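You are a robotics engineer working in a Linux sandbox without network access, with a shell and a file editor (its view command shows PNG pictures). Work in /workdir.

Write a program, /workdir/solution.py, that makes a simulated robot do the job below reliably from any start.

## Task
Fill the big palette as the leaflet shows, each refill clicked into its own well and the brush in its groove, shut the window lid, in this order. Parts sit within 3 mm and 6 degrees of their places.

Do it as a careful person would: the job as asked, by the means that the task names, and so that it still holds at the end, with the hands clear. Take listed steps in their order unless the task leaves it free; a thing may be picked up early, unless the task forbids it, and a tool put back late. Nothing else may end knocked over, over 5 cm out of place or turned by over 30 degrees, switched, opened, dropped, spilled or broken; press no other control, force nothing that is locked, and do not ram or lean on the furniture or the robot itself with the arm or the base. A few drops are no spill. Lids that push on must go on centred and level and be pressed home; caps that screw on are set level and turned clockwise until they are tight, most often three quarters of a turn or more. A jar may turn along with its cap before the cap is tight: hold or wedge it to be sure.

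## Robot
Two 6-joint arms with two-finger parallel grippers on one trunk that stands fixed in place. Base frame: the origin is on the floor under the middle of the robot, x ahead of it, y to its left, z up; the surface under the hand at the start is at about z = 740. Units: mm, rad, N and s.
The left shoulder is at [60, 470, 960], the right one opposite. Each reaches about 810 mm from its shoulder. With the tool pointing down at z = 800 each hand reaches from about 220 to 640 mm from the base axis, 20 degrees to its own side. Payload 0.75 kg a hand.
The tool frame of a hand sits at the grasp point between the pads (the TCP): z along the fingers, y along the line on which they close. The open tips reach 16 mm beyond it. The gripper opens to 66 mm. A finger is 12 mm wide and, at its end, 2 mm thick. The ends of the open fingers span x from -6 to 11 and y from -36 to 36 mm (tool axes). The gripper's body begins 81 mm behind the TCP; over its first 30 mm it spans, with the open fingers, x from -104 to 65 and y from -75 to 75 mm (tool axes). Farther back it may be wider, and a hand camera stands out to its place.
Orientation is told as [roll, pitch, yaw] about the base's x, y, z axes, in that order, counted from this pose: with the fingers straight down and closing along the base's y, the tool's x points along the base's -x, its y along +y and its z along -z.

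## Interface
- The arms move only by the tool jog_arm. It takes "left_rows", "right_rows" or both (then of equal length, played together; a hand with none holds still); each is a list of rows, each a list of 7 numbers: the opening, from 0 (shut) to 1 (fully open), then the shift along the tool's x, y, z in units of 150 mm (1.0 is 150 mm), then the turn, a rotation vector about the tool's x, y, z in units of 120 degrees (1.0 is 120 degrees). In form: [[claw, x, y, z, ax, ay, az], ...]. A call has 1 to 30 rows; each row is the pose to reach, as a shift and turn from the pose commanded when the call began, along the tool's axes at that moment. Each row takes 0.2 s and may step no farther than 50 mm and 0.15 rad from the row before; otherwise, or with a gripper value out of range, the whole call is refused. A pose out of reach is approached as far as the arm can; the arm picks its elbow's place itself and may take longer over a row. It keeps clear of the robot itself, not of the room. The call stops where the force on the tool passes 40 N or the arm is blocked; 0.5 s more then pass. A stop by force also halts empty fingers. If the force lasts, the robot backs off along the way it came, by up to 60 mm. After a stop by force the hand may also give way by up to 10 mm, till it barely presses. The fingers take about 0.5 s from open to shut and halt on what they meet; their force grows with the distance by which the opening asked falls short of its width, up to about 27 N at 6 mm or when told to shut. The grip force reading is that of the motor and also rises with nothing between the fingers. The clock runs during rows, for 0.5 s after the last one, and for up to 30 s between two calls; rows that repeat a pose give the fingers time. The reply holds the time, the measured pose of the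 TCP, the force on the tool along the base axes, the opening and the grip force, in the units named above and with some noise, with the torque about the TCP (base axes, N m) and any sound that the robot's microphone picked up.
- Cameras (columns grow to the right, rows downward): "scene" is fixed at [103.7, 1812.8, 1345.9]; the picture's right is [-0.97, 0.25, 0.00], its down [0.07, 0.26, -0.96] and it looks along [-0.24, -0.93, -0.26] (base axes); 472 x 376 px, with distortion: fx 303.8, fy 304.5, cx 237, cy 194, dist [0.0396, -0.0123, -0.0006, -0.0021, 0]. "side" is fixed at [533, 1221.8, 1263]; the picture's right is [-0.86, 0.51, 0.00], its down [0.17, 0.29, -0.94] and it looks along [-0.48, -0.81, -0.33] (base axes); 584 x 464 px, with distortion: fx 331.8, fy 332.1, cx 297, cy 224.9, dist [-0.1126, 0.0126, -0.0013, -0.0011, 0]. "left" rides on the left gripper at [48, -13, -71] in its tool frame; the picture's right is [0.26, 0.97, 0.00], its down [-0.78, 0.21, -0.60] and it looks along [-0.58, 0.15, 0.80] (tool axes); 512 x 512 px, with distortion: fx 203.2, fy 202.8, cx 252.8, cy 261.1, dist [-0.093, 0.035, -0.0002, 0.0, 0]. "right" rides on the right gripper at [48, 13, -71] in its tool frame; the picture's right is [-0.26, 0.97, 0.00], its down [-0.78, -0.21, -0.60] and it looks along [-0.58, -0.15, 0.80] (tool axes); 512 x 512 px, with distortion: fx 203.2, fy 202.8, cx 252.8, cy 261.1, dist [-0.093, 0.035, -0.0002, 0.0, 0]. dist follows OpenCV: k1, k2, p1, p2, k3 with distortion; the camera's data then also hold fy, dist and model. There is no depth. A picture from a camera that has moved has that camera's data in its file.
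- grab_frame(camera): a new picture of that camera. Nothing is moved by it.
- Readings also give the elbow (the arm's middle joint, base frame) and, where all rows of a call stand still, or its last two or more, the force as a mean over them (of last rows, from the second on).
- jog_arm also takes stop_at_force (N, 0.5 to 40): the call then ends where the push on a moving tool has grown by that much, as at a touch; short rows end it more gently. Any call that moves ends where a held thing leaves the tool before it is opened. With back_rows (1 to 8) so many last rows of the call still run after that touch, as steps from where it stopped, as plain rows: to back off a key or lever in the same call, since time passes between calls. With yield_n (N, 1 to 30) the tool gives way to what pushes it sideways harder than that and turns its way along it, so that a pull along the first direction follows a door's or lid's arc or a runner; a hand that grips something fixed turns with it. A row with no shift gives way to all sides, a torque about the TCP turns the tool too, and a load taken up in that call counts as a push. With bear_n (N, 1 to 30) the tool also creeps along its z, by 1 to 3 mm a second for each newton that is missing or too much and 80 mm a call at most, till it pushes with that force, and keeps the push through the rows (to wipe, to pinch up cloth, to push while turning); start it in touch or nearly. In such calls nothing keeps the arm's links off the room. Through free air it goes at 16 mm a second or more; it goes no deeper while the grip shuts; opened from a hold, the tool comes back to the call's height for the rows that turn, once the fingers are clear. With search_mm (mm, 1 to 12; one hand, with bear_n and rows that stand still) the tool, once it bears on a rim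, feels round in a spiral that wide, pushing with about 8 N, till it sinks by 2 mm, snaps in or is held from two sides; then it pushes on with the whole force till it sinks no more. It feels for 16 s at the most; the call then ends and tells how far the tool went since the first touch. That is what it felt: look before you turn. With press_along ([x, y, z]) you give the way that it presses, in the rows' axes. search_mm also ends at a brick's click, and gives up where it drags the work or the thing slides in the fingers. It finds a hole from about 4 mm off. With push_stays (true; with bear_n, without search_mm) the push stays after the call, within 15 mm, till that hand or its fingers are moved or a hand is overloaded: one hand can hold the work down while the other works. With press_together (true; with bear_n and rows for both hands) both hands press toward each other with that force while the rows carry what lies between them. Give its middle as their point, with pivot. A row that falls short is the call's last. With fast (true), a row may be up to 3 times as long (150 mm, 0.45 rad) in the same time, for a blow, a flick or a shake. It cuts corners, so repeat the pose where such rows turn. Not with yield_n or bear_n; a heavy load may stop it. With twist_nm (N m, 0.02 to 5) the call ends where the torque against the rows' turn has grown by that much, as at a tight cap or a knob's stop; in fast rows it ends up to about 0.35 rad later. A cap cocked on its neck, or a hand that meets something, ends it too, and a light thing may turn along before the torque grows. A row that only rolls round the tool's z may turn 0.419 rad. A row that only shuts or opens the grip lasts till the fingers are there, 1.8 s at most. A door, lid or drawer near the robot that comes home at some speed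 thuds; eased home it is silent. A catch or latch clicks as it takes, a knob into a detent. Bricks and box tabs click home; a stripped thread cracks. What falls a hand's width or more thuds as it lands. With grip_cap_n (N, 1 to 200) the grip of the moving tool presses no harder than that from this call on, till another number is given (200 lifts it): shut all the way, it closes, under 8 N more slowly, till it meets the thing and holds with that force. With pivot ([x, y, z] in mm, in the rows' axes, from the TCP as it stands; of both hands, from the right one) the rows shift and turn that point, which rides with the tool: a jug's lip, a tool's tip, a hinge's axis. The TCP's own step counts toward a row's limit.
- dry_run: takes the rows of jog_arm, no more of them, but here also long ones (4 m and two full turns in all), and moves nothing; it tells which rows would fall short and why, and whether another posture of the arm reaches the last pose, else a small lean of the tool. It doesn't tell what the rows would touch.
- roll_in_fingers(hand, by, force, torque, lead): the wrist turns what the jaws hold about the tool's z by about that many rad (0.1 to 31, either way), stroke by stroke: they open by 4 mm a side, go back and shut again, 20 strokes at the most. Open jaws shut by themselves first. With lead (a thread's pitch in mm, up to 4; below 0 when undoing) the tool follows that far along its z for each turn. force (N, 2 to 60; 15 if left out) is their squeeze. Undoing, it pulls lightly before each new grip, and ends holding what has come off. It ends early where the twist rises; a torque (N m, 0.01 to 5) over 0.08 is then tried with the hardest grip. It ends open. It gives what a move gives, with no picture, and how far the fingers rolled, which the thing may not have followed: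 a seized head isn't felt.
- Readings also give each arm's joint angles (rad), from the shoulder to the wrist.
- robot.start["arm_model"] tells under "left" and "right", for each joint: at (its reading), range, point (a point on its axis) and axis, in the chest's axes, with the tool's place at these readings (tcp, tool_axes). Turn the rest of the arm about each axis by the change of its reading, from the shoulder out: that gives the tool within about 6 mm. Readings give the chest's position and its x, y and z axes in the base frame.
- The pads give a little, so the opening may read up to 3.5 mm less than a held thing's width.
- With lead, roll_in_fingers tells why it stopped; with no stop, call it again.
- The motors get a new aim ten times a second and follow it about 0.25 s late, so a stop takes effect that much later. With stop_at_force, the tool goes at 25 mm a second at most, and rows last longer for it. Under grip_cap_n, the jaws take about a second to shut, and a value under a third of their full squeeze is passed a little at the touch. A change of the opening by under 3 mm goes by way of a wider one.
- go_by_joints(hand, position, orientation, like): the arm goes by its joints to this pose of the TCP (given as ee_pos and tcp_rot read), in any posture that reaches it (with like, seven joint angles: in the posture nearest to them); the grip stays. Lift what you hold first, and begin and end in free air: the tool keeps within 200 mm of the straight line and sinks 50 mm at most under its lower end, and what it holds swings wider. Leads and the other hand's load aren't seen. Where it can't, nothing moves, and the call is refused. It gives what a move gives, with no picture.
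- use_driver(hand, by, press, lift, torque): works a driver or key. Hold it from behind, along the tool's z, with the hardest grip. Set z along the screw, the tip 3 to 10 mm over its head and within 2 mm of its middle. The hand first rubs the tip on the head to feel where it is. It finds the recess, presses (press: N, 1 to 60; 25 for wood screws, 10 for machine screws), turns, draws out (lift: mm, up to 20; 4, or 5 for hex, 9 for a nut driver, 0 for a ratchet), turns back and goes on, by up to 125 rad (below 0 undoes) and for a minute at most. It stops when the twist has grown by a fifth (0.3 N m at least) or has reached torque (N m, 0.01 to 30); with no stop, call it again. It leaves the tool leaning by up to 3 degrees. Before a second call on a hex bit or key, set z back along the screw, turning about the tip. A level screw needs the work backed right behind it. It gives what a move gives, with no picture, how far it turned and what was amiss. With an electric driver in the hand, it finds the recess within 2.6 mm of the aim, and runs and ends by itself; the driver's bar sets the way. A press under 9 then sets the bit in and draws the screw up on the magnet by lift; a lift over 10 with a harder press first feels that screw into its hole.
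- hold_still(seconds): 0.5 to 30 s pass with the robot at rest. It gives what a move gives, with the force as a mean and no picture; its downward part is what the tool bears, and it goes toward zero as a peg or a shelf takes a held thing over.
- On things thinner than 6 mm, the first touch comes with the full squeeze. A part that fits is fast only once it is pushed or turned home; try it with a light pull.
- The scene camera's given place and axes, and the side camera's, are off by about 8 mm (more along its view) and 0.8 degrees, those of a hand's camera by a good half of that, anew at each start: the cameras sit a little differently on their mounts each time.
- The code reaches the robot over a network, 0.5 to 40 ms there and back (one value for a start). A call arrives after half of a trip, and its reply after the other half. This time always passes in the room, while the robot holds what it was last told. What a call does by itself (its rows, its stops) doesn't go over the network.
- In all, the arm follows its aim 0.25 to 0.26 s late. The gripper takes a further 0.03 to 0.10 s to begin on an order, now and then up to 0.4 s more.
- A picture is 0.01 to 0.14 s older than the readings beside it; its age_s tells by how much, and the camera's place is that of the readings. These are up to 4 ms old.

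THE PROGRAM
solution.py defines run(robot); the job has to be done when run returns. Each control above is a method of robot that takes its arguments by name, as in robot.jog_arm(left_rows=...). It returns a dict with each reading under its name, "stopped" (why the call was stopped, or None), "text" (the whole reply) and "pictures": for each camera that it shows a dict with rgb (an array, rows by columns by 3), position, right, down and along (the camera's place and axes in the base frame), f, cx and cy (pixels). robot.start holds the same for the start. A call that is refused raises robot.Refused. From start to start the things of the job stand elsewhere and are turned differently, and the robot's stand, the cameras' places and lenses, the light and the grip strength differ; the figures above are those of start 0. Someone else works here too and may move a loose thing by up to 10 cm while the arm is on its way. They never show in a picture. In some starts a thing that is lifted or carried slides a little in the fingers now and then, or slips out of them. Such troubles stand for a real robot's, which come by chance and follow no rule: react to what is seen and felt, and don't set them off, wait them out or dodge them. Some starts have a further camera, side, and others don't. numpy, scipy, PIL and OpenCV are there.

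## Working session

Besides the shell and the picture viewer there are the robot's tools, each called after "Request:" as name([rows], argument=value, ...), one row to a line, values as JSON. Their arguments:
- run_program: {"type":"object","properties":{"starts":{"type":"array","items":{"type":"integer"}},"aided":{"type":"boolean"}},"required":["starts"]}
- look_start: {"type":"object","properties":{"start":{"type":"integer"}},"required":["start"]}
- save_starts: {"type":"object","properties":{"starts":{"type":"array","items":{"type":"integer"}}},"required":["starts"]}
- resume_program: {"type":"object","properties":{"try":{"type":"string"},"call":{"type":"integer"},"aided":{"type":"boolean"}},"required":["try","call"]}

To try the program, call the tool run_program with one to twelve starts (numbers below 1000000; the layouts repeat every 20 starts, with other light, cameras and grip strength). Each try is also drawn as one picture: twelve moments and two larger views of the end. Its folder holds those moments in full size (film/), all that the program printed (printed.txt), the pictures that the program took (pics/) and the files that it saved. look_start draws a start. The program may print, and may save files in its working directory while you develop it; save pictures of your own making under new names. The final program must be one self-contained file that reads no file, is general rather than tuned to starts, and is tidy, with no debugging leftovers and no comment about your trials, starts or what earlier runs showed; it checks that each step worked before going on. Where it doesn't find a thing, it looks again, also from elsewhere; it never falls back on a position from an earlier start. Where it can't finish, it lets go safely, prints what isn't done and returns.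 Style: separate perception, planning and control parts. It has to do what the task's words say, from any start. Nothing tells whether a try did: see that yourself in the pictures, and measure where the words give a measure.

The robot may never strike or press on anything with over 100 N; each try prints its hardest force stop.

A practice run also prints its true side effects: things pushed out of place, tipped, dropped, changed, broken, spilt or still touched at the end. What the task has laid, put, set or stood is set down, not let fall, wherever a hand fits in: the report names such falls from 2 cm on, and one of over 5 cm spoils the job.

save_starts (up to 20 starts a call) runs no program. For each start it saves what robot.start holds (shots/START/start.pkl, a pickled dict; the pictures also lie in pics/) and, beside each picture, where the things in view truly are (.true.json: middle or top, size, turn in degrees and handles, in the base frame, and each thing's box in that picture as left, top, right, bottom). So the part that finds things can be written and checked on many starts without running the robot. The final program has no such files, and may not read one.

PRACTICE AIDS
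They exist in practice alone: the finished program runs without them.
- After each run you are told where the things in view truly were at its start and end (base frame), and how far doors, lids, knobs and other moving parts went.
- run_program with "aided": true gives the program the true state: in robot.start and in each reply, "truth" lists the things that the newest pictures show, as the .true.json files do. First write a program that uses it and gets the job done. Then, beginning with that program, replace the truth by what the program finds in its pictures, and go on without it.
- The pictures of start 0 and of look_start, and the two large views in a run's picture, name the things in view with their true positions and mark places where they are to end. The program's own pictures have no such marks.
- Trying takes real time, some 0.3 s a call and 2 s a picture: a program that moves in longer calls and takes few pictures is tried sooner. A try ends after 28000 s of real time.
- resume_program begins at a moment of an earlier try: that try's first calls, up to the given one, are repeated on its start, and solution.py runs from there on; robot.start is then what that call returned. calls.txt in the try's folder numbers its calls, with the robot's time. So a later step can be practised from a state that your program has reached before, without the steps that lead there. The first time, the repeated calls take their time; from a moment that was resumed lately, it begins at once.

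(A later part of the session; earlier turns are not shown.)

```bash
cd /workdir && cat src/10_geometry.py src/20_parts.py src/40_tracker.py
```

```text
import math
import re
from dataclasses import dataclass, replace
from itertools import product

import cv2
import numpy as np
from scipy.linalg import block_diag
from scipy.ndimage import gaussian_filter1d
from scipy.optimize import linear_sum_assignment
from scipy.spatial import ConvexHull
from scipy.spatial.transform import Rotation

DEG = math.pi / 180
UP = np.array([0.0, 0.0, 1.0])
TOOL_AT_REST = np.diag([-1.0, 1.0, -1.0])


# ======================================================================================
# Geometry. Poses are 4 x 4 matrices, lengths are mm and angles rad.
# ======================================================================================

def turn(vector):
    """The rotation matrix of a rotation vector."""
    return cv2.Rodrigues(np.asarray(vector, float))[0]


def turn_vector(matrix):
    return Rotation.from_matrix(matrix).as_rotvec()


def pose(place=(0, 0, 0), axes=np.eye(3)):
    result = np.eye(4)
    result[:3, :3], result[:3, 3] = axes, place
    return result


def level_pose(x, y, z, yaw=0.0):
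    return pose((x, y, z), turn(UP * yaw))


def hand_pose(place, yaw, tilt=0.0):
    """A hand that points down. It closes along y at yaw 0, and a tilt lowers its camera."""
    return pose(place, turn(UP * yaw) @ TOOL_AT_REST @ turn((0, -tilt, 0)))


def inverse(a):
    return pose(-a[:3, :3].T @ a[:3, 3], a[:3, :3].T)


def carry(a, points):
    return np.asarray(points, float) @ a[:3, :3].T + a[:3, 3]


def nudged(a, step):
    """The pose shifted and turned about its own origin, along the outer frame's axes."""
    return pose(a[:3, 3] + step[:3], turn(step[3:]) @ a[:3, :3])


def raised(a, height):
    return pose(a[:3, 3] + UP * height, a[:3, :3])


def step_between(a, b):
    """The step that nudges pose a to pose b."""
    return np.r_[b[:3, 3] - a[:3, 3], turn_vector(b[:3, :3] @ a[:3, :3].T)]


def lever(offset):
    """Turns the step of a pose into that of a pose which rides on it at this offset."""
    result = np.eye(6)
    result[:3, 3:] = np.cross(np.eye(3), offset).T
    return result


def yaw_of(a):
    return math.atan2(a[1, 0], a[0, 0])


def levelled(a):
    return level_pose(*a[:3, 3], yaw_of(a))


def tilt_of(a):
    return math.acos(np.clip(a[2, 2], -1, 1))


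def wrapped(angle, period=2 * math.pi):
    return (angle + period / 2) % period - period / 2


def orthonormal(columns):
    u, _, vt = np.linalg.svd(np.asarray(columns, float).T)
    return u @ vt


def spread(mm, degrees):
    """The covariance of a step with these standard deviations."""
    return np.diag(np.r_[np.broadcast_to(mm, 3), np.broadcast_to(degrees, 3) * DEG] ** 2)


class Solid:
    """A convex body, used to tell what it hides from a camera."""

    def __init__(self, corners, margin=0.0):
        self.planes = np.unique(ConvexHull(corners).equations.round(6), axis=0)
        self.planes[:, 3] -= margin

    def hides(self, place, eye, points):
        back = inverse(place)
        eye, points = carry(back, eye), carry(back, points)
        start = self.planes[:, :3] @ eye + self.planes[:, 3]
        rate = (points - eye) @ self.planes[:, :3].T
        crossing = -start / np.where(np.abs(rate) < 1e-9, 1e-9, rate)
        enter = np.where(rate < 0, crossing, 0).max(axis=1, initial=0)
        leave = np.where(rate >= 0, crossing, 1).min(axis=1, initial=1)
        return enter < leave


def outline(half_x, half_y, is_round, spacing, corner=2.0):
    """Points round a circle or rectangle in the plane z = 0, and their outward normals."""
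    if is_round:
        angles = np.linspace(0, 2 * math.pi, int(2 * math.pi * half_x / spacing), endpoint=False)
        normals = np.c_[np.cos(angles), np.sin(angles), 0 * angles]
        return normals * half_x, normals
    points, normals = [], []
    for normal, away, half in (((1, 0, 0), half_x, half_y), ((-1, 0, 0), half_x, half_y),
                               ((0, 1, 0), half_y, half_x), ((0, -1, 0), half_y, half_x)):
        along = np.linspace(corner - half, half - corner, max(3, int(2 * half / spacing)))
        points.append(np.multiply(normal, away) + np.outer(along, np.cross(UP, normal)))
        normals.append(np.tile(normal, (len(along), 1)))
    return np.vstack(points), np.vstack(normals).astype(float)


# ======================================================================================
# The shapes of the product and of the gripper.
#
# The bench's frame is the base frame, raised to the top of the palette. The palette's frame
# lies in the middle of its top face, with x toward the hinge. A part's frame lies in the
# middle of its top, with x along it (to the bristles). A hand's frame has the tool's axes and
# its origin between the fingertips.
# ======================================================================================

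@dataclass(frozen=True)
class Shape:
    name: str
    half_x: float
    half_y: float
    height: float
    is_round: bool = False

    def outline(self, spacing, grow=0.0):
        return outline(self.half_x + grow, self.half_y + grow, self.is_round, spacing)

    def distance(self, points):
        """How far points lie outside the outline, seen from above."""
        if self.is_round:
            return np.linalg.norm(points[:, :2], axis=1) - self.half_x
        beyond = np.abs(points[:, :2]) - (self.half_x, self.half_y)
        return np.linalg.norm(np.maximum(beyond, 0), axis=1) + np.minimum(beyond.max(axis=1), 0)

    def solid(self, margin):
        rim = outline(self.half_x, self.half_y, self.is_round, 7.0, corner=0.0)[0]
        return Solid(np.vstack([rim, rim - UP * self.height]), margin)


OBLONG = Shape("highlighter", 24.6, 14.1, 8.0)
ROUND = Shape("eyeshadow", 13.0, 13.0, 8.0, is_round=True)
BRUSH = Shape("brush", 70.0, 6.0, 12.0)
PART_SOLIDS = {shape: shape.solid(1.2) for shape in (OBLONG, ROUND, BRUSH)}
REFILL_RIM = 0.8
FERRULE_FROM, HANDLE_TAPER, BUTT_RADIUS = 24.0, 4.0, 4.0

PALETTE = Shape("palette", 67.4, 111.2, 8.0)
PALETTE_CORNERS = np.array([(1, 1, 0), (-1, 1, 0), (-1, -1, 0), (1, -1, 0)]) * (67.4, 111.2, 0)
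WELL_DEPTH, WELL_CHAMFER, WELL_PLAY = 2.5, 1.0, 0.3
WELLS = ([(OBLONG, np.array([-36.0, (2.5 - i) * 34.7, 0.0])) for i in range(6)]
         + [(ROUND, np.array([46.3, (3 - i) * 30.5, 0.0])) for i in range(7)])
GROOVE = Shape("groove", 6.2, 71.1, 2.5)
GROOVE_MIDDLE = np.array([10.8, 0.0, 0.0])
HINGE = np.array([70.0, 0.0, 2.0])
LID = Shape("lid", 68.5, 111.2, 12.0)
BENCH_HEIGHT = 756.0
SUPPORTS = np.array([-1.0, -8.0, -16.0])

TIPS_IN_TOOL = pose((3.8, 0.0, 16.7))
TIPS_TO_WRIST = 217.0
FULL_OPENING = 66.0
FINGER_EDGES = (((3.4, 0.1, 0.15), (-4.9, -0.04, -0.15), 0.15, 8),
                ((-4.9, -0.04, -0.15), (-25.85, 5.8, -57.75), 0.04, 30),
                ((10.4, 13.96, -27.75), (5.1, 2.8, -1.75), 0.06, 20))
FINGER_PARTS = ([(x, y, 0) for x in (-5, 5) for y in (0, 2)]
                + [(x, y, -70) for x in (-30, 21) for y in (7, 32)],
                [(x, y, z) for x in (-26, 28) for y in (6, 31) for z in (-54, -100)])
FINGER_SOLIDS = {side: [Solid(np.multiply(part, (1, side, 1)), 1.5) for part in FINGER_PARTS]
                 for side in (-1, 1)}


# ======================================================================================
# Perception: where a hand truly is, relative to the bench and the palette.
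# ======================================================================================

class ArmModel:
    """The kinematics of one arm, in the base frame."""

    JOINTS = [0, 1, 3, 4, 5, 6]

    def __init__(self, start, side):
        data = start["arm_model"][side]
        chest = pose(start["chest position"], orthonormal(start["chest axes"]))
        self.rest = np.array(data["at"])[self.JOINTS]
        self.limits = np.array(data["range"])[self.JOINTS]
        self.points = carry(chest, data["point"])[self.JOINTS]
        self.axes = (np.array(data["axis"]) @ chest[:3, :3].T)[self.JOINTS]
        self.axes /= np.linalg.norm(self.axes, axis=1, keepdims=True)
        self.handedness = np.sign(self.axes[0, 2])
        self.shoulder = self.points[1] - UP * BENCH_HEIGHT
        self.rest_tool = chest @ pose(data["tcp"], orthonormal(data["tool_axes"]))

    def forward(self, joints, point=np.eye(4)):
        """The pose of a frame on the tool, and the step it makes per rad of each joint."""
        moved, points, axes = np.eye(4), [], []
        for angle, on_axis, axis in zip(joints - self.rest, self.points, self.axes):
            points.append(carry(moved, on_axis))
            axes.append(moved[:3, :3] @ axis)
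            about = turn(axis * angle)
            moved = moved @ pose(on_axis - about @ on_axis, about)
        place = moved @ self.rest_tool @ point
        return place, np.c_[np.cross(axes, place[:3, 3] - np.array(points)), axes].T


def solve_joints(forward, goal, joints):
    """The joint angles, next to the given ones, at which `forward` gives the goal, or None."""
    for _ in range(30):
        place, slopes = forward(joints)
        miss = step_between(place, goal)
        if np.abs(miss * (1, 1, 1, 200, 200, 200)).max() < 0.01:
            return joints
        step = np.linalg.lstsq(slopes, miss, rcond=None)[0]
        joints = joints + step * min(1.0, 0.4 / np.abs(step).max())
    return None


class HandTracker:
    """A Kalman filter for what lies between an arm's joint readings and its hand's pose.

    Its state: the palette's slip on the bench, the bench's place, offsets of the joints, their
    sag under the hand's weight, the hand's seat on the wrist, and a rest that fades with distance."""

    PALETTE, BENCH, OFFSETS, SAG, SEAT, LOCAL = (slice(6 * i, 6 * i + 6) for i in range(6))
    LOCAL_SPREAD, LOCAL_RANGE = spread(0.35, 0.15), 60.0
    HAND_WEIGHT = pose((0, 0, -130))

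    def __init__(self, model):
        self.model, self.state, self.last_seen_at = model, np.zeros(36), np.zeros(3)
        self.covariance = block_diag(
            spread(0, 0), spread((40, 40, 6), (0.3, 0.3, 4)),
            np.diag(np.array([1, 0.5, 0.5, 3, 2, 3]) * DEG) ** 2,
            np.diag([1e-7, 1e-5, 2e-5, 1e-4, 1e-4, 1e-7]) ** 2, spread((0.7, 0.7, 1.5), 0.4),
            self.LOCAL_SPREAD)

    @property
    def shoulder(self):
        return carry(nudged(np.eye(4), self.state[self.BENCH]), self.model.shoulder)

    def doubt_palette(self, mm, degrees):
        """Allow for a slip of the palette of at least this size."""
        diagonal = np.arange(6)
        self.covariance[diagonal, diagonal] = np.maximum(
            self.covariance[diagonal, diagonal], spread((mm, mm, 0), (0, 0, degrees)).diagonal())

    def forward(self, joints, with_state_slopes=False):
        """The hand's pose on the bench, and its step per rad of each joint."""
        torques = -self.model.forward(joints, self.HAND_WEIGHT)[1][2]
        bent = joints + self.state[self.OFFSETS] + self.state[self.SAG] * torques
        hand, slopes = self.model.forward(bent, nudged(TIPS_IN_TOOL, self.state[self.SEAT]))
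        hand = nudged(np.eye(4), self.state[self.BENCH]) @ raised(hand, -BENCH_HEIGHT)
        memory = math.exp(-np.linalg.norm(hand[:3, 3] - self.last_seen_at) / self.LOCAL_RANGE)
        hand = nudged(hand, memory * self.state[self.LOCAL])
        if not with_state_slopes:
            return hand, slopes
        by_seat = block_diag(hand[:3, :3], hand[:3, :3])
        return hand, np.c_[lever(hand[:3, 3]), slopes, slopes * torques, by_seat, np.eye(6)], memory

    def posture(self, goal):
        """The joint angles, with the elbow up, that bring the hand to a goal, or None."""
        wrist = carry(goal, (0, 0, -TIPS_TO_WRIST)) - self.shoulder
        waist = math.atan2(wrist[1], wrist[0])
        roll = wrapped(waist - math.atan2(-goal[0, 1], goal[1, 1]))
        waist, roll = self.model.handedness * np.array([waist, roll])
        joints = solve_joints(self.forward, goal, np.array([waist, 0.5, 1.4, 0.0, 1.2, roll]))
        if joints is not None:
            joints[5] = wrapped(joints[5])
            if (np.clip(joints, *(self.model.limits + (0.05, -0.05)).T) == joints).all():
                return joints
        return None

    def seen_from(self, palette, joints):
        """The hand's pose as it seems if the palette is taken to lie there, and its slopes."""
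        hand, slopes, _ = self.forward(joints, True)
        hand = palette @ inverse(nudged(palette, self.state[self.PALETTE])) @ hand
        return hand, np.c_[-lever(hand[:3, 3] - palette[:3, 3]), slopes]

    def expect(self, joints, palette):
        """What a fit of the hand's pose to the palette's edges should give."""
        hand, _, memory = self.forward(joints, True)
        self.state[self.LOCAL] *= memory
        self.covariance[self.LOCAL] *= memory
        self.covariance[:, self.LOCAL] *= memory
        self.covariance[self.LOCAL, self.LOCAL] += (1.05 - memory ** 2) * self.LOCAL_SPREAD
        self.last_seen_at = hand[:3, 3]
        hand, slopes = self.seen_from(palette, joints)
        return Fit(hand, slopes @ self.covariance @ slopes.T)

    def learn(self, joints, palette, prior, fit):
        """Take in a fit that began from `prior`, and return the palette's new pose."""
        seen = np.linalg.inv(fit.covariance) - np.linalg.inv(prior.covariance)
        noise = np.linalg.inv(seen + np.linalg.inv(spread(300, 100)))
        measured = noise @ np.linalg.solve(fit.covariance, step_between(prior.place, fit.place))
        noise += spread(0.15, 0.06)
        before = self.state
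        for _ in range(3):
            hand, slopes = self.seen_from(palette, joints)
            miss = measured - step_between(prior.place, hand) + slopes @ (self.state - before)
            gain = np.linalg.solve(slopes @ self.covariance @ slopes.T + noise,
                                   slopes @ self.covariance).T
            self.state = before + gain @ miss
            self.last_seen_at = self.forward(joints)[0][:3, 3]
        self.covariance = self.covariance - gain @ slopes @ self.covariance
        self.covariance = (self.covariance + self.covariance.T) / 2
        palette = nudged(palette, self.state[self.PALETTE])
        self.state[self.PALETTE] = 0
        return palette
```

```bash
cd /workdir && cat src/50_find.py src/55_leaflet.py; cat dev/z0.py dev/z1.py dev/z2.py dev/lib.py dev/c6.py
```

```text
# ======================================================================================
# Perception: the palette, the loose parts and the leaflet.
# ======================================================================================

SAME_COLOUR = 0.15


@dataclass(eq=False)
class Part:
    """A refill or the brush. It belongs at `seat`, in the palette's frame, and lay at `stand`."""
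    shape: Shape
    place: np.ndarray
    colour: np.ndarray = None
    seat: np.ndarray = None
    stand: np.ndarray = None
    is_seated: bool = False


@dataclass
class View:
    """A picture from a hand's camera, with the hand's pose. Points are in the bench's frame."""
    picture: Picture
    mount: np.ndarray
    opening: float
    hand: np.ndarray

    @property
    def camera(self):
        return self.hand @ self.mount

    @property
    def eye(self):
        return self.camera[:3, 3]

    def shows(self, points, parts=()):
        """Which points lie in the picture, and behind neither the fingers nor these parts."""
        solids = [(solid, self.hand @ pose((0, side * self.opening / 2, 0)))
                  for side in (-1, 1) for solid in FINGER_SOLIDS[side]]
        shown, eye = self.picture.shows(carry(inverse(self.camera), points)), self.eye
        for solid, place in solids + [(PART_SOLIDS[part.shape], part.place) for part in parts]:
            shown &= ~solid.hides(place, eye, points)
        return shown

    def colours(self, points, as_rgb=False):
        pixels = self.picture.project(carry(inverse(self.camera), points))
        return self.picture.sample(pixels[None], as_rgb)[0]

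    def median_colour(self, points, as_rgb=False):
        shown = points[self.shows(points)]
        return np.median(self.colours(shown, as_rgb), axis=0) if len(shown) else np.full(3, np.nan)

    def on_level(self, rays, height):
        """Where rays of the camera meet a level plane."""
        rays = rays @ self.camera[:3, :3].T
        return self.eye + rays * (height - self.eye[2]) / np.minimum(rays[:, 2:], -0.05)


def fit_mount(picture, mount_as_told, opening):
    """The camera's pose on the hand, from the outline of the open fingers."""
    edges, fit = finger_edges(opening), Fit(mount_as_told, None)
    for degrees in (0.45, 0.3):
        fit = EdgeFitter(picture, np.eye(4), True).fit(lambda _: edges, fit.place,
                                                       spread((4, 4, 6), degrees))
    return fit


def fit_hand(view, palette, prior, seated=(), held=()):
    """The hand's pose, from the edges of the palette and of the refills seated in it."""
    refills = [part for part in seated if part.shape is not BRUSH]
    hollows = [(shape, middle) for shape, middle in WELLS + [(GROOVE, GROOVE_MIDDLE)]
               if all(np.linalg.norm(part.seat[:2, 3] - middle[:2]) > 5 for part in seated)]

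    def edges_at(hand):
        moved = replace(view, hand=hand)
        eye = carry(inverse(palette), moved.eye)
        edges = Edges.joined([palette_outline_edges(eye)]
                             + [hollow_edges(*hollow, eye) for hollow in hollows]).carried(palette)
        groups = [edges[moved.shows(edges.points, [*seated, *held])]]
        for part in refills:
            edges = refill_edges(part.shape, part.colour, 3.5).carried(palette @ part.seat)
            groups.append(edges[moved.shows(edges.points, held)])
        edges = Edges.joined(groups)
        pixels_per_mm = view.picture.focus[0] * eye[2] / ((edges.points - moved.eye) ** 2).sum(axis=1)
        return edges[pixels_per_mm > 0.3]

    return EdgeFitter(view.picture, view.mount, True).fit(edges_at, prior.place, prior.covariance)


def fit_part(view, part, covariance):
    """A part's pose, beginning at where it is thought to be."""
    def edges_at(place):
        edges = (brush_edges(carry(inverse(place), view.eye)) if part.shape is BRUSH
                 else refill_edges(part.shape, part.colour))
        return edges[view.shows(carry(place, edges.points))]

    return EdgeFitter(view.picture, view.camera, False).fit(edges_at, part.place, covariance)


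def board_colour(view, palette):
    """The RGB colour of the grey board on both sides of the palette."""
    points, outward = PALETTE.outline(4.0, 16.0)
    beside = points[np.abs(outward[:, 1]) > 0.5] - UP * PALETTE.height
    return view.median_colour(carry(palette, beside), as_rgb=True)


def powder_points(shape):
    rim = shape.outline(6.0)[0]
    return np.vstack([rim * 0.25, rim * 0.55])


def shade(colours):
    """Lab colours in a form in which more or less light shifts only the first value."""
    colours = np.asarray(colours, float)
    brightness = colours[..., :1] + 16
    return np.concatenate([0.5 * np.log(brightness), colours[..., 1:] / brightness], axis=-1)


def colour_gap(a, b):
    """How unlike two colours are. A shadow counts for little."""
    return np.linalg.norm((shade(a) - shade(b)) * (0.5, 1, 1))


def has_its_colours(view, part):
    """Tells if the part's colours show where it is thought to be."""
    if part.shape is not BRUSH:
        seen = view.median_colour(carry(part.place, powder_points(part.shape)))
        return colour_gap(seen, part.colour) < SAME_COLOUR
    handle, ferrule = (view.median_colour(carry(part.place, np.outer(along, (1, 0, 0)) - 2 * UP))
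                       for along in (np.arange(-60, 15, 3), np.arange(29, 42)))
    return handle[1] > max(3, handle[2]) and ferrule[2] > 12


def dark_quadrilaterals(picture, least_area):
    """The corners of dark four-sided patches, as rays in anticlockwise order, from each corner."""
    value = cv2.GaussianBlur(picture.rgb.max(axis=2), (0, 0), 0.6)
    scale = picture.focus[0]
    for level in np.percentile(value, 90) * np.arange(0.25, 0.8, 0.1):
        mask = (value < level).astype(np.uint8)
        for contour in cv2.findContours(mask, cv2.RETR_LIST, cv2.CHAIN_APPROX_NONE)[0]:
            is_cut = contour.min() == 0 or (contour.max(axis=0) >= picture.size - 1).any()
            if is_cut or len(contour) < 2 * math.sqrt(least_area):
                continue
            hull = cv2.convexHull((picture.rays(contour)[:, :2] * scale).astype(np.float32))
            if len(hull) < 4 or cv2.contourArea(hull) < least_area:
                continue
            corners = cv2.approxPolyN(hull, 4).reshape(-1, 2)
            if cv2.contourArea(hull) > 0.9 * cv2.contourArea(corners):
                order = -1 if cv2.contourArea(corners, oriented=True) > 0 else 1
                rays = np.c_[corners[::order] / scale, np.ones(4)]
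                yield from (np.roll(rays, first, axis=0) for first in range(4))


def palette_guesses(view, count=3, pitch=3.0, half=130):
    """The level poses at which a dark outline of the palette's size shows best, from above."""
    steps = np.arange(-half, half + 1) * pitch
    grid = np.stack([*np.meshgrid(steps, steps), np.zeros((len(steps),) * 2)], axis=-1)
    grid += view.eye * (1, 1, 0)
    light = view.picture.sample(view.picture.project(carry(inverse(view.camera), grid)))[..., 0]
    shown = view.shows(grid.reshape(-1, 3)).reshape(light.shape).astype(np.uint8)
    slopes = np.array(np.gradient(cv2.GaussianBlur(light, (0, 0), 0.7))[::-1])
    slopes *= cv2.erode(shown, None, iterations=2) / np.sqrt((slopes ** 2).sum(axis=0) + 9)
    slopes = [cv2.GaussianBlur(slope, (0, 0), 1.2) for slope in slopes]
    points, outward = PALETTE.outline(pitch)
    yaws, scores, reach = np.arange(-90, 90, 4) * DEG, [], int(135 / pitch)
    for yaw in yaws:
        kernel, axes = np.zeros((2 * reach + 1, 2 * reach + 1, 3), np.float32), turn(UP * yaw).T
        columns, rows, _ = np.rint(points @ axes / pitch).astype(int).T + reach
        kernel[rows, columns] = outward @ axes
        scores.append(sum(cv2.filter2D(slopes[k], -1, kernel[..., k].copy(),
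                                       borderType=cv2.BORDER_CONSTANT) for k in (0, 1)))
    best, best_yaw = np.max(scores, axis=0), yaws[np.argmax(scores, axis=0)]
    for _ in range(count):
        peak = np.unravel_index(best.argmax(), best.shape)
        best[np.linalg.norm(grid - grid[peak], axis=-1) < 20] = -np.inf
        yield from (level_pose(*grid[peak], best_yaw[peak] + flip) for flip in (0, math.pi))


def find_palette(view, seated=()):
    """The palette's rough pose, and a fit of the hand's pose to it with its prior; or None."""
    results = []
    for palette in palette_guesses(view):
        placed = [replace(part, place=palette @ part.seat) for part in seated]
        arm, hand = lever(view.hand[:3, 3] - palette[:3, 3]), view.hand
        for mm, degrees in (((4, 4, 10), (3, 3, 2)), ((2, 2, 5), (2, 2, 0.7))):
            prior = Fit(hand, arm @ spread(mm, degrees) @ arm.T)
            fit = fit_hand(view, palette, prior, placed)
            hand = fit.place
        if fit.share > 0.55 and fit.found > 200:
            results.append((palette, prior, fit))
    return max(results, key=lambda result: result[2].share, default=None)


def patches(view, mask, least_area, grow):
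    """The level rectangles round the patches of a mask: pose, length and width."""
    count, labels, stats, _ = cv2.connectedComponentsWithStats(mask.astype(np.uint8), connectivity=4)
    for label in range(1, count):
        if least_area <= stats[label, cv2.CC_STAT_AREA] <= 20000:
            patch = cv2.dilate((labels == label).astype(np.uint8), None, iterations=grow)
            contour = cv2.findContours(patch, cv2.RETR_EXTERNAL, cv2.CHAIN_APPROX_NONE)[0][0]
            points = view.on_level(view.picture.rays(contour), 3.0)
            middle, sides, degrees = cv2.minAreaRect(points[:, :2].astype(np.float32))
            yaw = (degrees + 90 * (sides[1] > sides[0])) * DEG
            if np.linalg.norm(middle - view.eye[:2]) < 1.4 * view.eye[2]:
                yield level_pose(*middle, 3.0, yaw), max(sides), min(sides)


def rough_spread(view, place, shape):
    """How far off a pose may be that was found on a level plane of guessed height."""
    ray = place[:3, 3] - view.eye
    along = np.r_[ray / ray[2] * 6.0, 0, 0, 0]
    return spread(1.5, (2, 2, 0.01 if shape is ROUND else 4)) + np.outer(along, along)


def slide_spread(hand, shape):
    """How far a part may have slid between the fingers."""
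    axes = block_diag(hand[:3, :3], hand[:3, :3])
    return axes @ spread((2.0, 0.7, 1.2), (1.0, 3.0, 1.0)) @ axes.T


def on_support(view, part):
    """The part's pose, shifted along the line of sight to rest on a stand, the board or the table."""
    ray = part.place[:3, 3] - view.eye
    rise = SUPPORTS + part.shape.height - part.place[2, 3]
    doubt = 0.025 * np.linalg.norm(ray) + 4e-5 * ray @ ray * 2
    rise = next((step for step in rise if abs(step) < doubt), 0.0)
    return pose(ray / ray[2] * rise) @ part.place


def known_as(found, parts):
    """The one of these parts that a found part is, by its colour or else by its place; or None."""
    alike = [part for part in parts if part.shape is found.shape]
    if found.shape is BRUSH:
        return next(iter(alike), None)
    best = min(alike, key=lambda part: colour_gap(part.colour, found.colour), default=None)
    if best and colour_gap(best.colour, found.colour) < SAME_COLOUR:
        return best
    return next((part for part in alike if np.linalg.norm((part.place - found.place)[:2, 3]) < 12), None)


def lies_in_seat(view, part, palette):
    """Tells if a view shows a part in its seat. What the fingers hide is taken to lie there."""
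    fit = fit_part(view, part, spread((1, 1, 0.5), (1, 1, 0.01 if part.shape is ROUND else 1)))
    seen = replace(part, place=fit.place)
    return fit.sought < 20 or (fit.share > 0.5 and has_its_colours(view, seen) and is_in_seat(seen, palette))


def is_in_seat(part, palette):
    """Tells if both ends of a part lie over their places."""
    miss = inverse(palette @ part.seat) @ part.place
    swing = 0 if part.shape is ROUND else abs(wrapped(yaw_of(miss), math.pi)) * part.shape.half_x
    return abs(miss[0, 3]) < (2.5 if part.shape is BRUSH else 1.5) and abs(miss[1, 3]) + swing < 1.8


def has_white_rim(view, part):
    """Tells a dark refill from an empty well."""
    rings = [view.colours(carry(part.place, part.shape.outline(2.5, grow)[0]))[:, 0]
             for grow in (-1.0, -0.4, 0.2)]
    rings = [ring[:min(map(len, rings))] for ring in rings]
    return np.median(np.max(rings, axis=0)) > part.colour[0] + 14


def find_refills(view):
    """The refills that show whole in a view."""
    smooth = cv2.GaussianBlur(view.picture.lab, (0, 0), 1.0)
    slope = np.sqrt(sum((change ** 2).sum(axis=2) for change in np.gradient(smooth, axis=(0, 1))))
    found = []
    for level, shape in product((1.2, 2.2, 3.5), (OBLONG, ROUND)):
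        for place, length, width in patches(view, slope < level, 25, 2):
            is_known = any(np.linalg.norm((part.place - place)[:2, 3]) < 12 for part in found)
            if is_known or max(abs(length - 2 * shape.half_x), abs(width - 2 * shape.half_y)) > 9:
                continue
            part = Part(shape, place, view.median_colour(carry(place, powder_points(shape))))
            if np.isnan(part.colour).any():
                continue
            fit = fit_part(view, part, rough_spread(view, place, shape))
            part.place = fit.place
            is_dark = np.hypot(*part.colour[1:]) < 12 and part.colour[0] < BOARD_LIGHTNESS
            is_whole = fit.found > 0.7 * len(shape.outline(2.5, -REFILL_RIM)[0])
            if is_whole and (not is_dark or has_white_rim(view, part)):
                found.append(part)
    return found


def find_brush(view):
    """The brush as a list, which is empty unless its handle shows whole in the view."""
    light, red, yellow = cv2.split(cv2.GaussianBlur(view.picture.lab, (0, 0), 1.0))
    handle, fits = BRUSH.half_x + FERRULE_FROM, []
    for level in (3.5, 5.0, 7.0):
        is_pink = (light > 0.9 * BOARD_LIGHTNESS) & (red > level) & (yellow < red)
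        for place, length, width in patches(view, is_pink, 100, 0):
            if abs(length - handle) < 15 and abs(width - 2 * BRUSH.half_y) < 8:
                for yaw in (0, math.pi):
                    guess = place @ level_pose(0, 0, 0, yaw) @ pose((BRUSH.half_x - handle / 2, 0, 6))
                    fit = fit_part(view, Part(BRUSH, guess), rough_spread(view, place, BRUSH))
                    if fit.found > 50 and has_its_colours(view, Part(BRUSH, fit.place)):
                        fits.append(fit)
    return [Part(BRUSH, max(fits, key=lambda fit: fit.found).place)] if fits else []


@dataclass
class Drawing:
    """The leaflet's picture of the filled palette: the wells' shades and the brush's yaw."""
    shades: np.ndarray
    unevenness: np.ndarray
    brush_yaw: float


def find_drawings(picture):
    """Whatever in a picture may be a drawing of the filled palette."""
    for corners in dark_quadrilaterals(picture, 1200):
        homography = cv2.getPerspectiveTransform(PALETTE_CORNERS[:, :2].astype(np.float32),
                                                 corners[:, :2].astype(np.float32))

        def shades_at(points):
            return shade(picture.sample(picture.project((points + UP) @ homography.T)[None])[0])

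        samples = [shades_at(middle + powder_points(shape)) for shape, middle in WELLS]
        shades = np.array([np.median(sample, axis=0) for sample in samples])
        unevenness = np.array([np.linalg.norm(sample - usual, axis=1).mean()
                               for sample, usual in zip(samples, shades)])
        left, right = (shades_at(GROOVE_MIDDLE + np.outer(np.arange(52, 64), (0, way, 0)))[:, 0].mean()
                       for way in (1, -1))
        if unevenness.max() < 0.2 and abs(left - right) > 0.1:
            yield Drawing(shades, unevenness, math.copysign(math.pi / 2, right - left))


def read_leaflet(drawings, refills):
    """The refills in the order of their wells and the brush's yaw; None if no drawing fits."""
    misfit = np.array([[part.shape is not shape for part in refills] for shape, _ in WELLS])
    real, best = shade([part.colour for part in refills]), (0.35, None)
    for drawing in drawings:
        drawn = drawing.shades - drawing.shades.mean(axis=0)
        drawn = drawn * real.std(axis=0) / (drawn.std(axis=0) + 1e-3) + real.mean(axis=0)
        gaps = np.linalg.norm(drawn[:, None] - real, axis=2) + 10 * misfit
        wells, chosen = linear_sum_assignment(gaps ** 2)
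        worst = (gaps[wells, chosen] + drawing.unevenness).max()
        if worst < best[0]:
            best = worst, ([refills[index] for index in chosen], drawing.brush_yaw)
    return best[1]


import pickle,time,sys,traceback
np.set_printoptions(precision=1, suppress=True, linewidth=200)
U=np.array([1,1,1,DEG,DEG,DEG])
LOG=[];DBG=open('dbg.txt','w',buffering=1)
class G: tm={};robot=None;work=None;n=0;nv=0;part=None;last={};events=[]
def dbg(*a): print('%d %.0f'%(G.n,G.robot.last['t']),*a,file=DBG)
def truth(): return G.robot.truth
class Spy:
    def __init__(s,r): s.r=r;s.start=r.start;s.Refused=r.Refused;s.last=r.start;s.truth={};s.note(r.start,'start');G.robot=s
    def note(s,d,n):
        for t in d.get('truth',[]):
            k=t['name'].split()[0];k={'big refill palette':'pal','pink eye brush':'brush','window lid':'lid'}.get(t['name'],k if 'refill' in t['name'] else t['name']);o=s.truth.get(k);s.truth[k]=t
            if o and k!='lid' and 'centre' in t and np.linalg.norm(np.subtract(o['centre'],t['centre']))>5 and k!=getattr(G.part,'name',None):
                dbg('MOVED',k,o['centre'],t['centre'],t.get('yaw'));G.events.append('moved '+k)
    def __getattr__(s,n):
        def f(**k):
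            t0=time.time();d=getattr(s.r,n)(**k);G.n+=1;G.tm[n]=G.tm.get(n,0)+time.time()-t0
            if n=='grab_frame': s.pic=d['pictures'][k['camera']]
            else: s.last=d;LOG.append(('call',n,k,{a:b for a,b in d.items() if a not in('pictures','text')}))
            s.note(d,n)
            if d['stopped']: dbg('STOP',d['stopped'][:150])
            if d.get('heard'): dbg('   heard',d['heard'],sys._getframe(4).f_code.co_name)
            return d
        return f
def tw(k):
    T=truth()
    if k not in T or 'pal' not in T: return ''
    P=level_pose(*T['pal']['centre'],(T['pal']['yaw']+90)*DEG)@pose((-2,0,2))
    return 'T',carry(inverse(P),np.add(T[k]['centre'],(0,0,T[k]['size'][2]/2))),T[k]['yaw'],T[k]['tilt']
def W(p): return carry(inverse(G.work.palette),p[:3,3])
def wrap(cls,name,after):
    old=getattr(cls,name)
    def new(s,*a,**k):
        r=old(s,*a,**k);after(s,r,*a,**k);return r
    setattr(cls,name,new)
_fh,_fp=fit_hand,fit_part
def fit_hand(view,palette,prior,*a):
    f=_fh(view,palette,prior,*a);G.last['hand']=(f.found,f.sought,step_between(prior.place,f.place)/U);return f
def fit_part(view,part,cov):
    f=_fp(view,part,cov);G.last['part']=(f.found,f.sought,step_between(part.place,f.place)/U,'at',W(f.place))
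    if sys._getframe(1).f_code.co_name=='measure': dbg('  part',*G.last['part'],*tw(getattr(part,'name','')));LOG.append(('fit',G.nv-1,part.shape.name,part.place,part.colour,cov,f.place))
    return f
def keep(tag,A,v,pal):
    LOG.append(('view',tag,A.side,G.robot.pic,A.gain.copy(),v.mount,v.opening,v.hand,pal,dict(truth()),getattr(G.part,'name',None),[(p.shape.name,p.place,p.colour,p.seat,p.is_seated) for p in G.work.parts]));G.nv+=1
def _look(s,v,arm,held=(),**k):
    tag=sys._getframe(2).f_code.co_name;dbg(' look#%d'%G.nv,tag,arm.side[0],W(arm.hand),*G.last['hand']);keep(tag,arm,v,s.palette)
wrap(Workplace,'look',_look)
wrap(Workplace,'__init__',lambda s,r,*a:setattr(G,'work',s))
def _sight(s,r,arm):
    dbg('sight#%d'%G.nv,arm.side,r,s.palette is not None and (s.palette[:3,3],round(yaw_of(s.palette)/DEG,1)),arm.gain.round(2).tolist());keep('pal',arm,View(None,arm.mount,arm.opening,arm.hand),s.palette)
wrap(Workplace,'sight_palette',_sight)
NAMES='pearl gold copper rose lilac bronze ivory peach cherry plum navy moss charcoal brush'.split()
def _survey(s,r):
    for p,n in zip(r,NAMES): p.name=n;dbg('  found',n,W(p.place),*tw(n))
wrap(Workplace,'survey',_survey)
_nt=next_transfer
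def next_transfer(tr,part,*a):
    T,stand=_nt(tr,part,*a);G.part=part
    if T: a=part.place@T.grip;dbg('PLAN',part.name,T.side,'tilt %.0f yaw %.0f cost %.1f'%(math.asin(-a[2,0])/DEG,math.atan2(-a[0,1],a[1,1])/DEG,T.cost),'' if stand is None else ('RELAY',W(stand)))
    return T,stand
wrap(Lag,'learn',lambda s,r,*a:LOG.append(('lag',id(s),sys._getframe(3).f_code.co_name,*a)))
def lidst(s,r,*a,**k):
    T=truth();dbg('  lid',sys._getframe(2).f_code.co_name,W(s.arm.hand),'w',s.arm.opening,'now',T.get('lid',{}).get('now'),'pal',*[T.get('pal',{}).get(k) for k in('centre','yaw','tilt')])
wrap(LidCloser,'move',lidst)
wrap(Arm,'settle',lambda s,r,goal,*a,**k:dbg('  settle',r,step_between(goal,s.hand)/U))
wrap(Arm,'push',lambda s,r,goal,f:dbg('  push',f,step_between(goal,s.hand)[:3],'F',G.robot.last[s.side+'_wrist_force'],*tw(getattr(G.part,'name',''))) if f>1 else 0)
wrap(Arm,'grip',lambda s,r,o,**k:dbg('  grip',o,s.opening))
wrap(Filler,'bring',lambda s,r,arm,part,*a:dbg('  held',(inverse(arm.hand)@part.place)[:3,3],arm.opening))
_print=print
def print(*a,**k):
    _print(*a,**k)
    if 'file' not in k: dbg('PRINT',*a)
def harness(body):
    def run(robot):
        t=time.time()
        try: body(Spy(robot))
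        except Exception: dbg(traceback.format_exc());_print(traceback.format_exc()[-400:])
        finally:
            pickle.dump(LOG,open('log.pkl','wb'));_print('calls',G.n,'sim',G.robot.last['t'],'real %.0f cpu %.0f'%(time.time()-t,time.process_time()),{k:round(v) for k,v in G.tm.items()},G.events)
    return run
@harness
def run(robot):
    work=Workplace(robot);filler=Filler(work)
    for part in work.survey(): filler.seat(part)
    work.look_over(work.palette[:3,3],110)
@harness
def run(robot):
    work=Workplace(robot)
    for side in [side for side, arm in work.arms.items() if not work.sight_palette(arm)]: work.seek_palette(side)
    work.look_over(carry(work.palette,(60,-190,0)));work.look_over_palette()
    LidCloser(work).shut()
    work.look_over(work.palette[:3,3],110)
import glob,sys,pickle,time
sys.path.insert(0,'/workdir/dev')
_src=''.join(open(f).read() for f in sorted(glob.glob('/workdir/src/*.py')))
open('/tmp/_sol.py','w').write(_src)
sys.path.insert(0,'/tmp')
from _sol import *
import _sol
from mont import mont,gam
np.set_printoptions(precision=2, suppress=True, linewidth=200)
def bgr(pic): return (np.clip(cv2.cvtColor(pic.lab,cv2.COLOR_Lab2BGR),0,1)**0.7*255).astype(np.uint8)
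def draw(pic,pts,s=2,im=None,col=(0,0,255)):
    if im is None: im=cv2.resize(bgr(pic),None,fx=s,fy=s,interpolation=cv2.INTER_CUBIC)
    for u in pic.project(pts[pic.shows(pts)]): cv2.circle(im,tuple((((u+.5)*s-.5)*16).astype(int)),13,col,-1,cv2.LINE_AA,4)
    return im
def views(run):
    for l in pickle.load(open(f'/workdir/runs/{run}/log.pkl','rb')):
        if l[0]=='view':
            v=View(Picture(l[3],l[4]),l[5],l[6],l[7]);v.tag,v.side,v.pal,v.extra=l[1],l[2],l[8],l[9:];yield v
def im8(v): return (v.picture.rgb[...,::-1]*255).astype(np.uint8)
LAY=dict(pearl=(70,232),gold=(-20,165),copper=(160,232),rose=(160,165),lilac=(-20,232),bronze=(70,165),ivory=(70,-212),peach=(104,-152),cherry=(138,-212),plum=(-32,-152),navy=(2,-212),moss=(172,-152),charcoal=(36,-152))
def nearest(p):
    k=min(LAY,key=lambda k:np.linalg.norm(p[:2]-LAY[k]));return k,np.r_[p[:2]-LAY[k],p[2]-7]
from lib import *
st=pickle.load(open('/workdir/shots/0/start.pkl','rb'))
TR={s:HandTracker(ArmModel(st,s)) for s in('left','right')}
for P in ((305,-60),(305,-110),(355,-60),(355,-160),(305,-160),(405,-110)):
    pal=pose((*P,0));out=[];t=time.time();parts=[]
    for i,k in enumerate(LAY): parts.append(Part(WELLS[i][0],pal@pose((*LAY[k],7)),None,pose(WELLS[i][1]+UP*5.5),pal@pose((*LAY[k],7))))
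    for k,part in list(zip(LAY,parts))[:7]:
        while True:
            T,stand=next_transfer(TR,part,pal,parts)
            if not T: out.append(k+' NONE');break
            goal=(pal@part.seat if stand is None else stand)@T.turned
            a,b=part.place@T.grip,goal@T.grip;sh=TR[T.side].shoulder
            out.append('%s %s t%d r%d/%d c%.1f%s'%(k[:3],T.side[0],round(math.asin(-a[2,0])/DEG),np.linalg.norm(wrist_of(a)-sh),np.linalg.norm(wrist_of(b)-sh),T.cost,'' if stand is None else ' RELAY'))
            part.place=goal
            if stand is None: break
    print(P,round(time.time()-t,1),' | '.join(out))
    bad=[]
    for n,H in [('pinch',pinch_on_lid(-1,a*DEG)) for a in(180,130,84)]+[('fork',fork_on_lid(-1,a*DEG,40)) for a in(84,45,9)]:
        q=TR['right'].posture(pal@H);bad.append(None if q is None else q.round(1).tolist())
    print('    ',bad)
```

Request:
run_program(starts=[0,8,17], aided=true)

```text
start 0: the program ran to its end; ended at 88 s after 43 calls; force stops 0; side effects: none; picture: runs/019_start0/film.png
truly, at the start (base frame, mm): pink eye brush middle [375.0, -330.0, 761.0], turned 0.0 degrees; pearl highlighter refill middle [375.0, 172.0, 759.0], turned -90.0 degrees; gold highlighter refill middle [285.0, 105.0, 759.0], turned -90.0 degrees; copper highlighter refill middle [465.0, 172.0, 759.0], turned -90.0 degrees; rose highlighter refill middle [465.0, 105.0, 759.0], turned -90.0 degrees; lilac highlighter refill middle [285.0, 172.0, 759.0], turned -90.0 degrees; bronze highlighter refill middle [375.0, 105.0, 759.0], turned -90.0 degrees; ivory eyeshadow refill middle [375.0, -272.0, 759.0], turned 90.0 degrees; peach eyeshadow refill middle [409.0, -212.0, 759.0], turned 90.0 degrees; cherry eyeshadow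 refill middle [443.0, -272.0, 759.0], turned 90.0 degrees; plum eyeshadow refill middle [273.0, -212.0, 759.0], turned 90.0 degrees; navy eyeshadow refill middle [307.0, -272.0, 759.0], turned 90.0 degrees; moss eyeshadow refill middle [477.0, -212.0, 759.0], turned 90.0 degrees; charcoal eyeshadow refill middle [341.0, -212.0, 759.0], turned 90.0 degrees; window lid middle [445.0, -60.0, 750.0], turned to 180.0 degrees (shut 0.0, open 180.0); big refill palette middle [307.0, -60.0, 754.0], turned -90.0 degrees
truly, at the end (base frame, mm): pink eye brush middle [375.0, -330.0, 761.0], turned 0.0 degrees; pearl highlighter refill middle [375.0, 172.0, 759.0], turned -90.0 degrees; gold highlighter refill middle [285.0, 105.0, 759.0], turned -90.0 degrees; copper highlighter refill middle [465.0, 172.0, 759.0], turned -90.0 degrees; rose highlighter refill middle [465.0, 105.0, 759.0], turned -90.0 degrees; lilac highlighter refill middle [285.0, 172.0, 759.0], turned -90.0 degrees; bronze highlighter refill middle [375.0, 105.0, 759.0], turned -90.0 degrees; ivory eyeshadow refill middle [375.0, -272.0, 759.0], turned 90.0 degrees; peach eyeshadow refill middle [409.0, -212.0, 759.0], turned 90.0 degrees; cherry eyeshadow refill middle [443.0, -272.0, 759.0], turned 90.0 degrees; plum eyeshadow refill middle [273.0, -212.0, 759.0], turned 90.0 degrees; navy eyeshadow refill middle [307.0, -272.0, 759.0], turned 90.0 degrees; moss eyeshadow refill middle [477.0, -212.0, 759.0], turned 90.0 degrees; charcoal eyeshadow refill middle [341.0, -212.0, 759.0], turned 90.0 degrees; window lid middle [302.0, -61.0, 766.0], turned to -0.0 degrees (shut 0.0, open 180.0); big refill palette middle [304.0, -61.0, 754.0], turned -92.0 degrees
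truly, parts that move: window lid turns from 0 (shut) to 180 (open) degrees: 180 at the start, -0 to 180 on the way, -0 at the end
calls 43 sim 87.9 real 92 cpu 17 {'grab_frame': 14, 'jog_arm': 59} []

start 8: the program ran to its end; ended at 85 s after 40 calls; force stops 0; side effects: none; picture: runs/019_start8/film.png
truly, at the start (base frame, mm): pink eye brush middle [375.0, -430.0, 761.0], turned 0.0 degrees; pearl highlighter refill middle [375.0, 72.0, 759.0], turned -90.0 degrees; gold highlighter refill middle [285.0, 5.0, 759.0], turned -90.0 degrees; copper highlighter refill middle [465.0, 72.0, 759.0], turned -90.0 degrees; rose highlighter refill middle [465.0, 5.0, 759.0], turned -90.0 degrees; lilac highlighter refill middle [285.0, 72.0, 759.0], turned -90.0 degrees; bronze highlighter refill middle [375.0, 5.0, 759.0], turned -90.0 degrees; ivory eyeshadow refill middle [375.0, -372.0, 759.0], turned 90.0 degrees; peach eyeshadow refill middle [409.0, -312.0, 759.0], turned 90.0 degrees; cherry eyeshadow refill middle [443.0, -372.0, 759.0], turned 90.0 degrees; plum eyeshadow refill middle [273.0, -312.0, 759.0], turned 90.0 degrees; navy eyeshadow refill middle [307.0, -372.0, 759.0], turned 90.0 degrees; moss eyeshadow refill middle [477.0, -312.0, 759.0], turned 90.0 degrees; charcoal eyeshadow refill middle [341.0, -312.0, 759.0], turned 90.0 degrees; window lid middle [445.0, -160.0, 750.0], turned to 180.0 degrees (shut 0.0, open 180.0); big refill palette middle [307.0, -160.0, 754.0], turned -90.0 degrees
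truly, at the end (base frame, mm): pink eye brush middle [375.0, -430.0, 761.0], turned 0.0 degrees; pearl highlighter refill middle [375.0, 72.0, 759.0], turned -90.0 degrees; gold highlighter refill middle [285.0, 5.0, 759.0], turned -90.0 degrees; copper highlighter refill middle [465.0, 72.0, 759.0], turned -90.0 degrees; rose highlighter refill middle [465.0, 5.0, 759.0], turned -90.0 degrees; lilac highlighter refill middle [285.0, 72.0, 759.0], turned -90.0 degrees; bronze highlighter refill middle [375.0, 5.0, 759.0], turned -90.0 degrees; ivory eyeshadow refill middle [375.0, -372.0, 759.0], turned 90.0 degrees; peach eyeshadow refill middle [409.0, -312.0, 759.0], turned 90.0 degrees; cherry eyeshadow refill middle [443.0, -372.0, 759.0], turned 90.0 degrees; plum eyeshadow refill middle [273.0, -312.0, 759.0], turned 90.0 degrees; navy eyeshadow refill middle [307.0, -372.0, 759.0], turned 90.0 degrees; moss eyeshadow refill middle [477.0, -312.0, 759.0], turned 90.0 degrees; charcoal eyeshadow refill middle [341.0, -312.0, 759.0], turned 90.0 degrees; window lid middle [302.0, -160.0, 766.0], turned to -0.0 degrees (shut 0.0, open 180.0); big refill palette middle [305.0, -160.0, 754.0], turned -91.0 degrees
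truly, parts that move: window lid turns from 0 (shut) to 180 (open) degrees: 180 at the start, -0 to 180 on the way, -0 at the end
calls 40 sim 85.0 real 88 cpu 14 {'grab_frame': 12, 'jog_arm': 60} []

start 17: the program ran to its end; ended at 88 s after 43 calls; force stops 0; side effects: none; picture: runs/019_start17/film.png
truly, at the start (base frame, mm): pink eye brush middle [475.0, -380.0, 761.0], turned 0.0 degrees; pearl highlighter refill middle [475.0, 122.0, 759.0], turned -90.0 degrees; gold highlighter refill middle [385.0, 55.0, 759.0], turned -90.0 degrees; copper highlighter refill middle [565.0, 122.0, 759.0], turned -90.0 degrees; rose highlighter refill middle [565.0, 55.0, 759.0], turned -90.0 degrees; lilac highlighter refill middle [385.0, 122.0, 759.0], turned -90.0 degrees; bronze highlighter refill middle [475.0, 55.0, 759.0], turned -90.0 degrees; ivory eyeshadow refill middle [475.0, -322.0, 759.0], turned 90.0 degrees; peach eyeshadow refill middle [509.0, -262.0, 759.0], turned 90.0 degrees; cherry eyeshadow refill middle [543.0, -322.0, 759.0], turned 90.0 degrees; plum eyeshadow refill middle [373.0, -262.0, 759.0], turned 90.0 degrees; navy eyeshadow refill middle [407.0, -322.0, 759.0], turned 90.0 degrees; moss eyeshadow refill middle [577.0, -262.0, 759.0], turned 90.0 degrees; charcoal eyeshadow refill middle [441.0, -262.0, 759.0], turned 90.0 degrees; window lid middle [545.0, -110.0, 750.0], turned to 180.0 degrees (shut 0.0, open 180.0); big refill palette middle [407.0, -110.0, 754.0], turned -90.0 degrees
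truly, at the end (base frame, mm): pink eye brush middle [475.0, -380.0, 761.0], turned 0.0 degrees; pearl highlighter refill middle [475.0, 122.0, 759.0], turned -90.0 degrees; gold highlighter refill middle [385.0, 55.0, 759.0], turned -90.0 degrees; copper highlighter refill middle [565.0, 122.0, 759.0], turned -90.0 degrees; rose highlighter refill middle [565.0, 55.0, 759.0], turned -90.0 degrees; lilac highlighter refill middle [385.0, 122.0, 759.0], turned -90.0 degrees; bronze highlighter refill middle [475.0, 55.0, 759.0], turned -90.0 degrees; ivory eyeshadow refill middle [475.0, -322.0, 759.0], turned 90.0 degrees; peach eyeshadow refill middle [509.0, -262.0, 759.0], turned 90.0 degrees; cherry eyeshadow refill middle [543.0, -322.0, 759.0], turned 90.0 degrees; plum eyeshadow refill middle [373.0, -262.0, 759.0], turned 90.0 degrees; navy eyeshadow refill middle [407.0, -322.0, 759.0], turned 90.0 degrees; moss eyeshadow refill middle [577.0, -262.0, 759.0], turned 90.0 degrees; charcoal eyeshadow refill middle [441.0, -262.0, 759.0], turned 90.0 degrees; window lid middle [403.0, -110.0, 766.0], turned to -0.0 degrees (shut 0.0, open 180.0); big refill palette middle [405.0, -110.0, 754.0], turned -91.0 degrees
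truly, parts that move: window lid turns from 0 (shut) to 180 (open) degrees: 180 at the start, -0 to 180 on the way, -0 at the end
calls 43 sim 88.3 real 92 cpu 13 {'grab_frame': 11, 'jog_arm': 66} []
```

```bash
cd /workdir && cat runs/019_start0/dbg.txt | cut -c1-200; grep -h heard runs/019_start{8,17}/dbg.txt
```

```text
1 0 sight#0 left True (array([310.6, -74.3,   0. ]), 2.0) [1.11, 1.19, 1.31]
2 0 sight#1 right False (array([310.6, -74.3,   0. ]), 2.0) [1.31, 1.31, 1.31]
5 14 sight#2 right True (array([310.6, -74.3,   0. ]), 2.0) [1.18, 1.24, 1.35]
7 22  look#3 look_over r [  80.5 -189.2  143.2] 119 119 [ 3.1  0.1  1.5  0.1 -0.1 -0.2]
9 24  look#4 look_over r [ 20.9  -3.1 110.9] 535 583 [1.3 0.2 0.2 0.  0.  0.1]
11 27  look#5 stand_up r [ 78.2 -92.5  44.7] 119 130 [ 0.4 -0.3 -0.3 -0.2 -0.   0. ]
12 29   lid stand_up [ 166.7 -107.9   20.1] w 23.7 now 180.0 pal [307.0, -60.0, 754.0] -90.0 0
13 30   lid stand_up [ 165.6 -110.4    7. ] w 23.7 now 180.0 pal [307.0, -60.0, 754.0] -90.0 0
14 31   lid stand_up [ 167.7 -108.7   -0.2] w 23.7 now 180.0 pal [307.0, -60.0, 754.0] -90.0 0
15 32   settle True [-0.4 -0.5 -0.7  0.3 -0.2  0.2]
16 34   grip 0 2.9
17 37   lid stand_up [ 138.1 -112.4   66.2] w 2.9 now 135.7 pal [307.0, -60.0, 754.0] -90.0 0
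18 41   lid stand_up [  68.3 -115.7   95.7] w 2.6 now 92.5 pal [307.0, -60.0, 754.0] -90.0 0
19 42   grip 20 20.0
21 46   lid lower [  46.  -163.7  131.6] w 20.0 now 92.4 pal [303.0, -63.0, 754.0] -93.0 0
22 49   lid lower [  66.9 -131.   129.7] w 66.0 now 92.4 pal [303.0, -63.0, 754.0] -93.0 0
23 49  look#6 lower r [  76.  -125.5  129.4] 389 469 [ 8.9  5.9 -0.4  0.3 -0.3  2.4]
24 52   lid lower [  67.1 -102.9   85.7] w 66.0 now 92.4 pal [303.0, -63.0, 754.0] -93.0 0
25 56   grip 0 11.4
26 59   lid lower [  33.5 -100.7   73.4] w 25.5 now 64.4 pal [303.0, -63.0, 754.0] -93.0 0
27 63   lid lower [  3.4 -93.3  44.3] w 39.6 now 31.1 pal [303.0, -63.0, 754.0] -92.0 0
28 66   lid lower [-14.5 -83.1  17.9] w 53.7 now 6.7 pal [304.0, -61.0, 754.0] -92.0 0
29 69    heard click follow
29 69   lid lower [-16.8 -98.6  14.4] w 53.6 now -0.0 pal [304.0, -61.0, 754.0] -92.0 0
30 71   lid lower [ -17.4 -103.1   51.5] w 53.6 now -0.0 pal [304.0, -61.0, 754.0] -92.0 0
31 76   lid press [-61.3 -20.4  42.2] w 0.1 now -0.0 pal [304.0, -61.0, 754.0] -92.0 0
32 76  look#7 press r [-61.3 -20.4  42.2] 58 161 [ 5.5 -3.9 -0.7 -0.2 -0.1 -0.3]
33 77   lid press [-61.8 -21.1  20.8] w 0.1 now -0.0 pal [304.0, -61.0, 754.0] -92.0 0
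35 79   settle True [ 1.1 -1.7  0.3 -0.3 -0.  -0.1]
36 80   lid press [-63.9 -21.3  12.1] w 0.1 now -0.0 pal [304.0, -61.0, 754.0] -92.0 0
37 81   push 4 [ 0.5 -1.7 -0.8] F [-4.2, -7.9, 5.9]
38 82   push 8 [ 0.7 -1.7 -0.9] F [1.1, 0.6, 12.9]
39 83   push 12 [ 0.7 -1.7 -1. ] F [2.2, 3.9, 16.9]
41 86   lid press [-63.9 -20.2  52.3] w 0.1 now -0.0 pal [304.0, -61.0, 754.0] -92.0 0
43 88  look#8 look_over r [ 18.3   0.8 110.7] 417 592 [-1.1 -1.7 -0.  -0.1 -0.1 -0.2]
26 67    heard click follow
30 72    heard click follow
```

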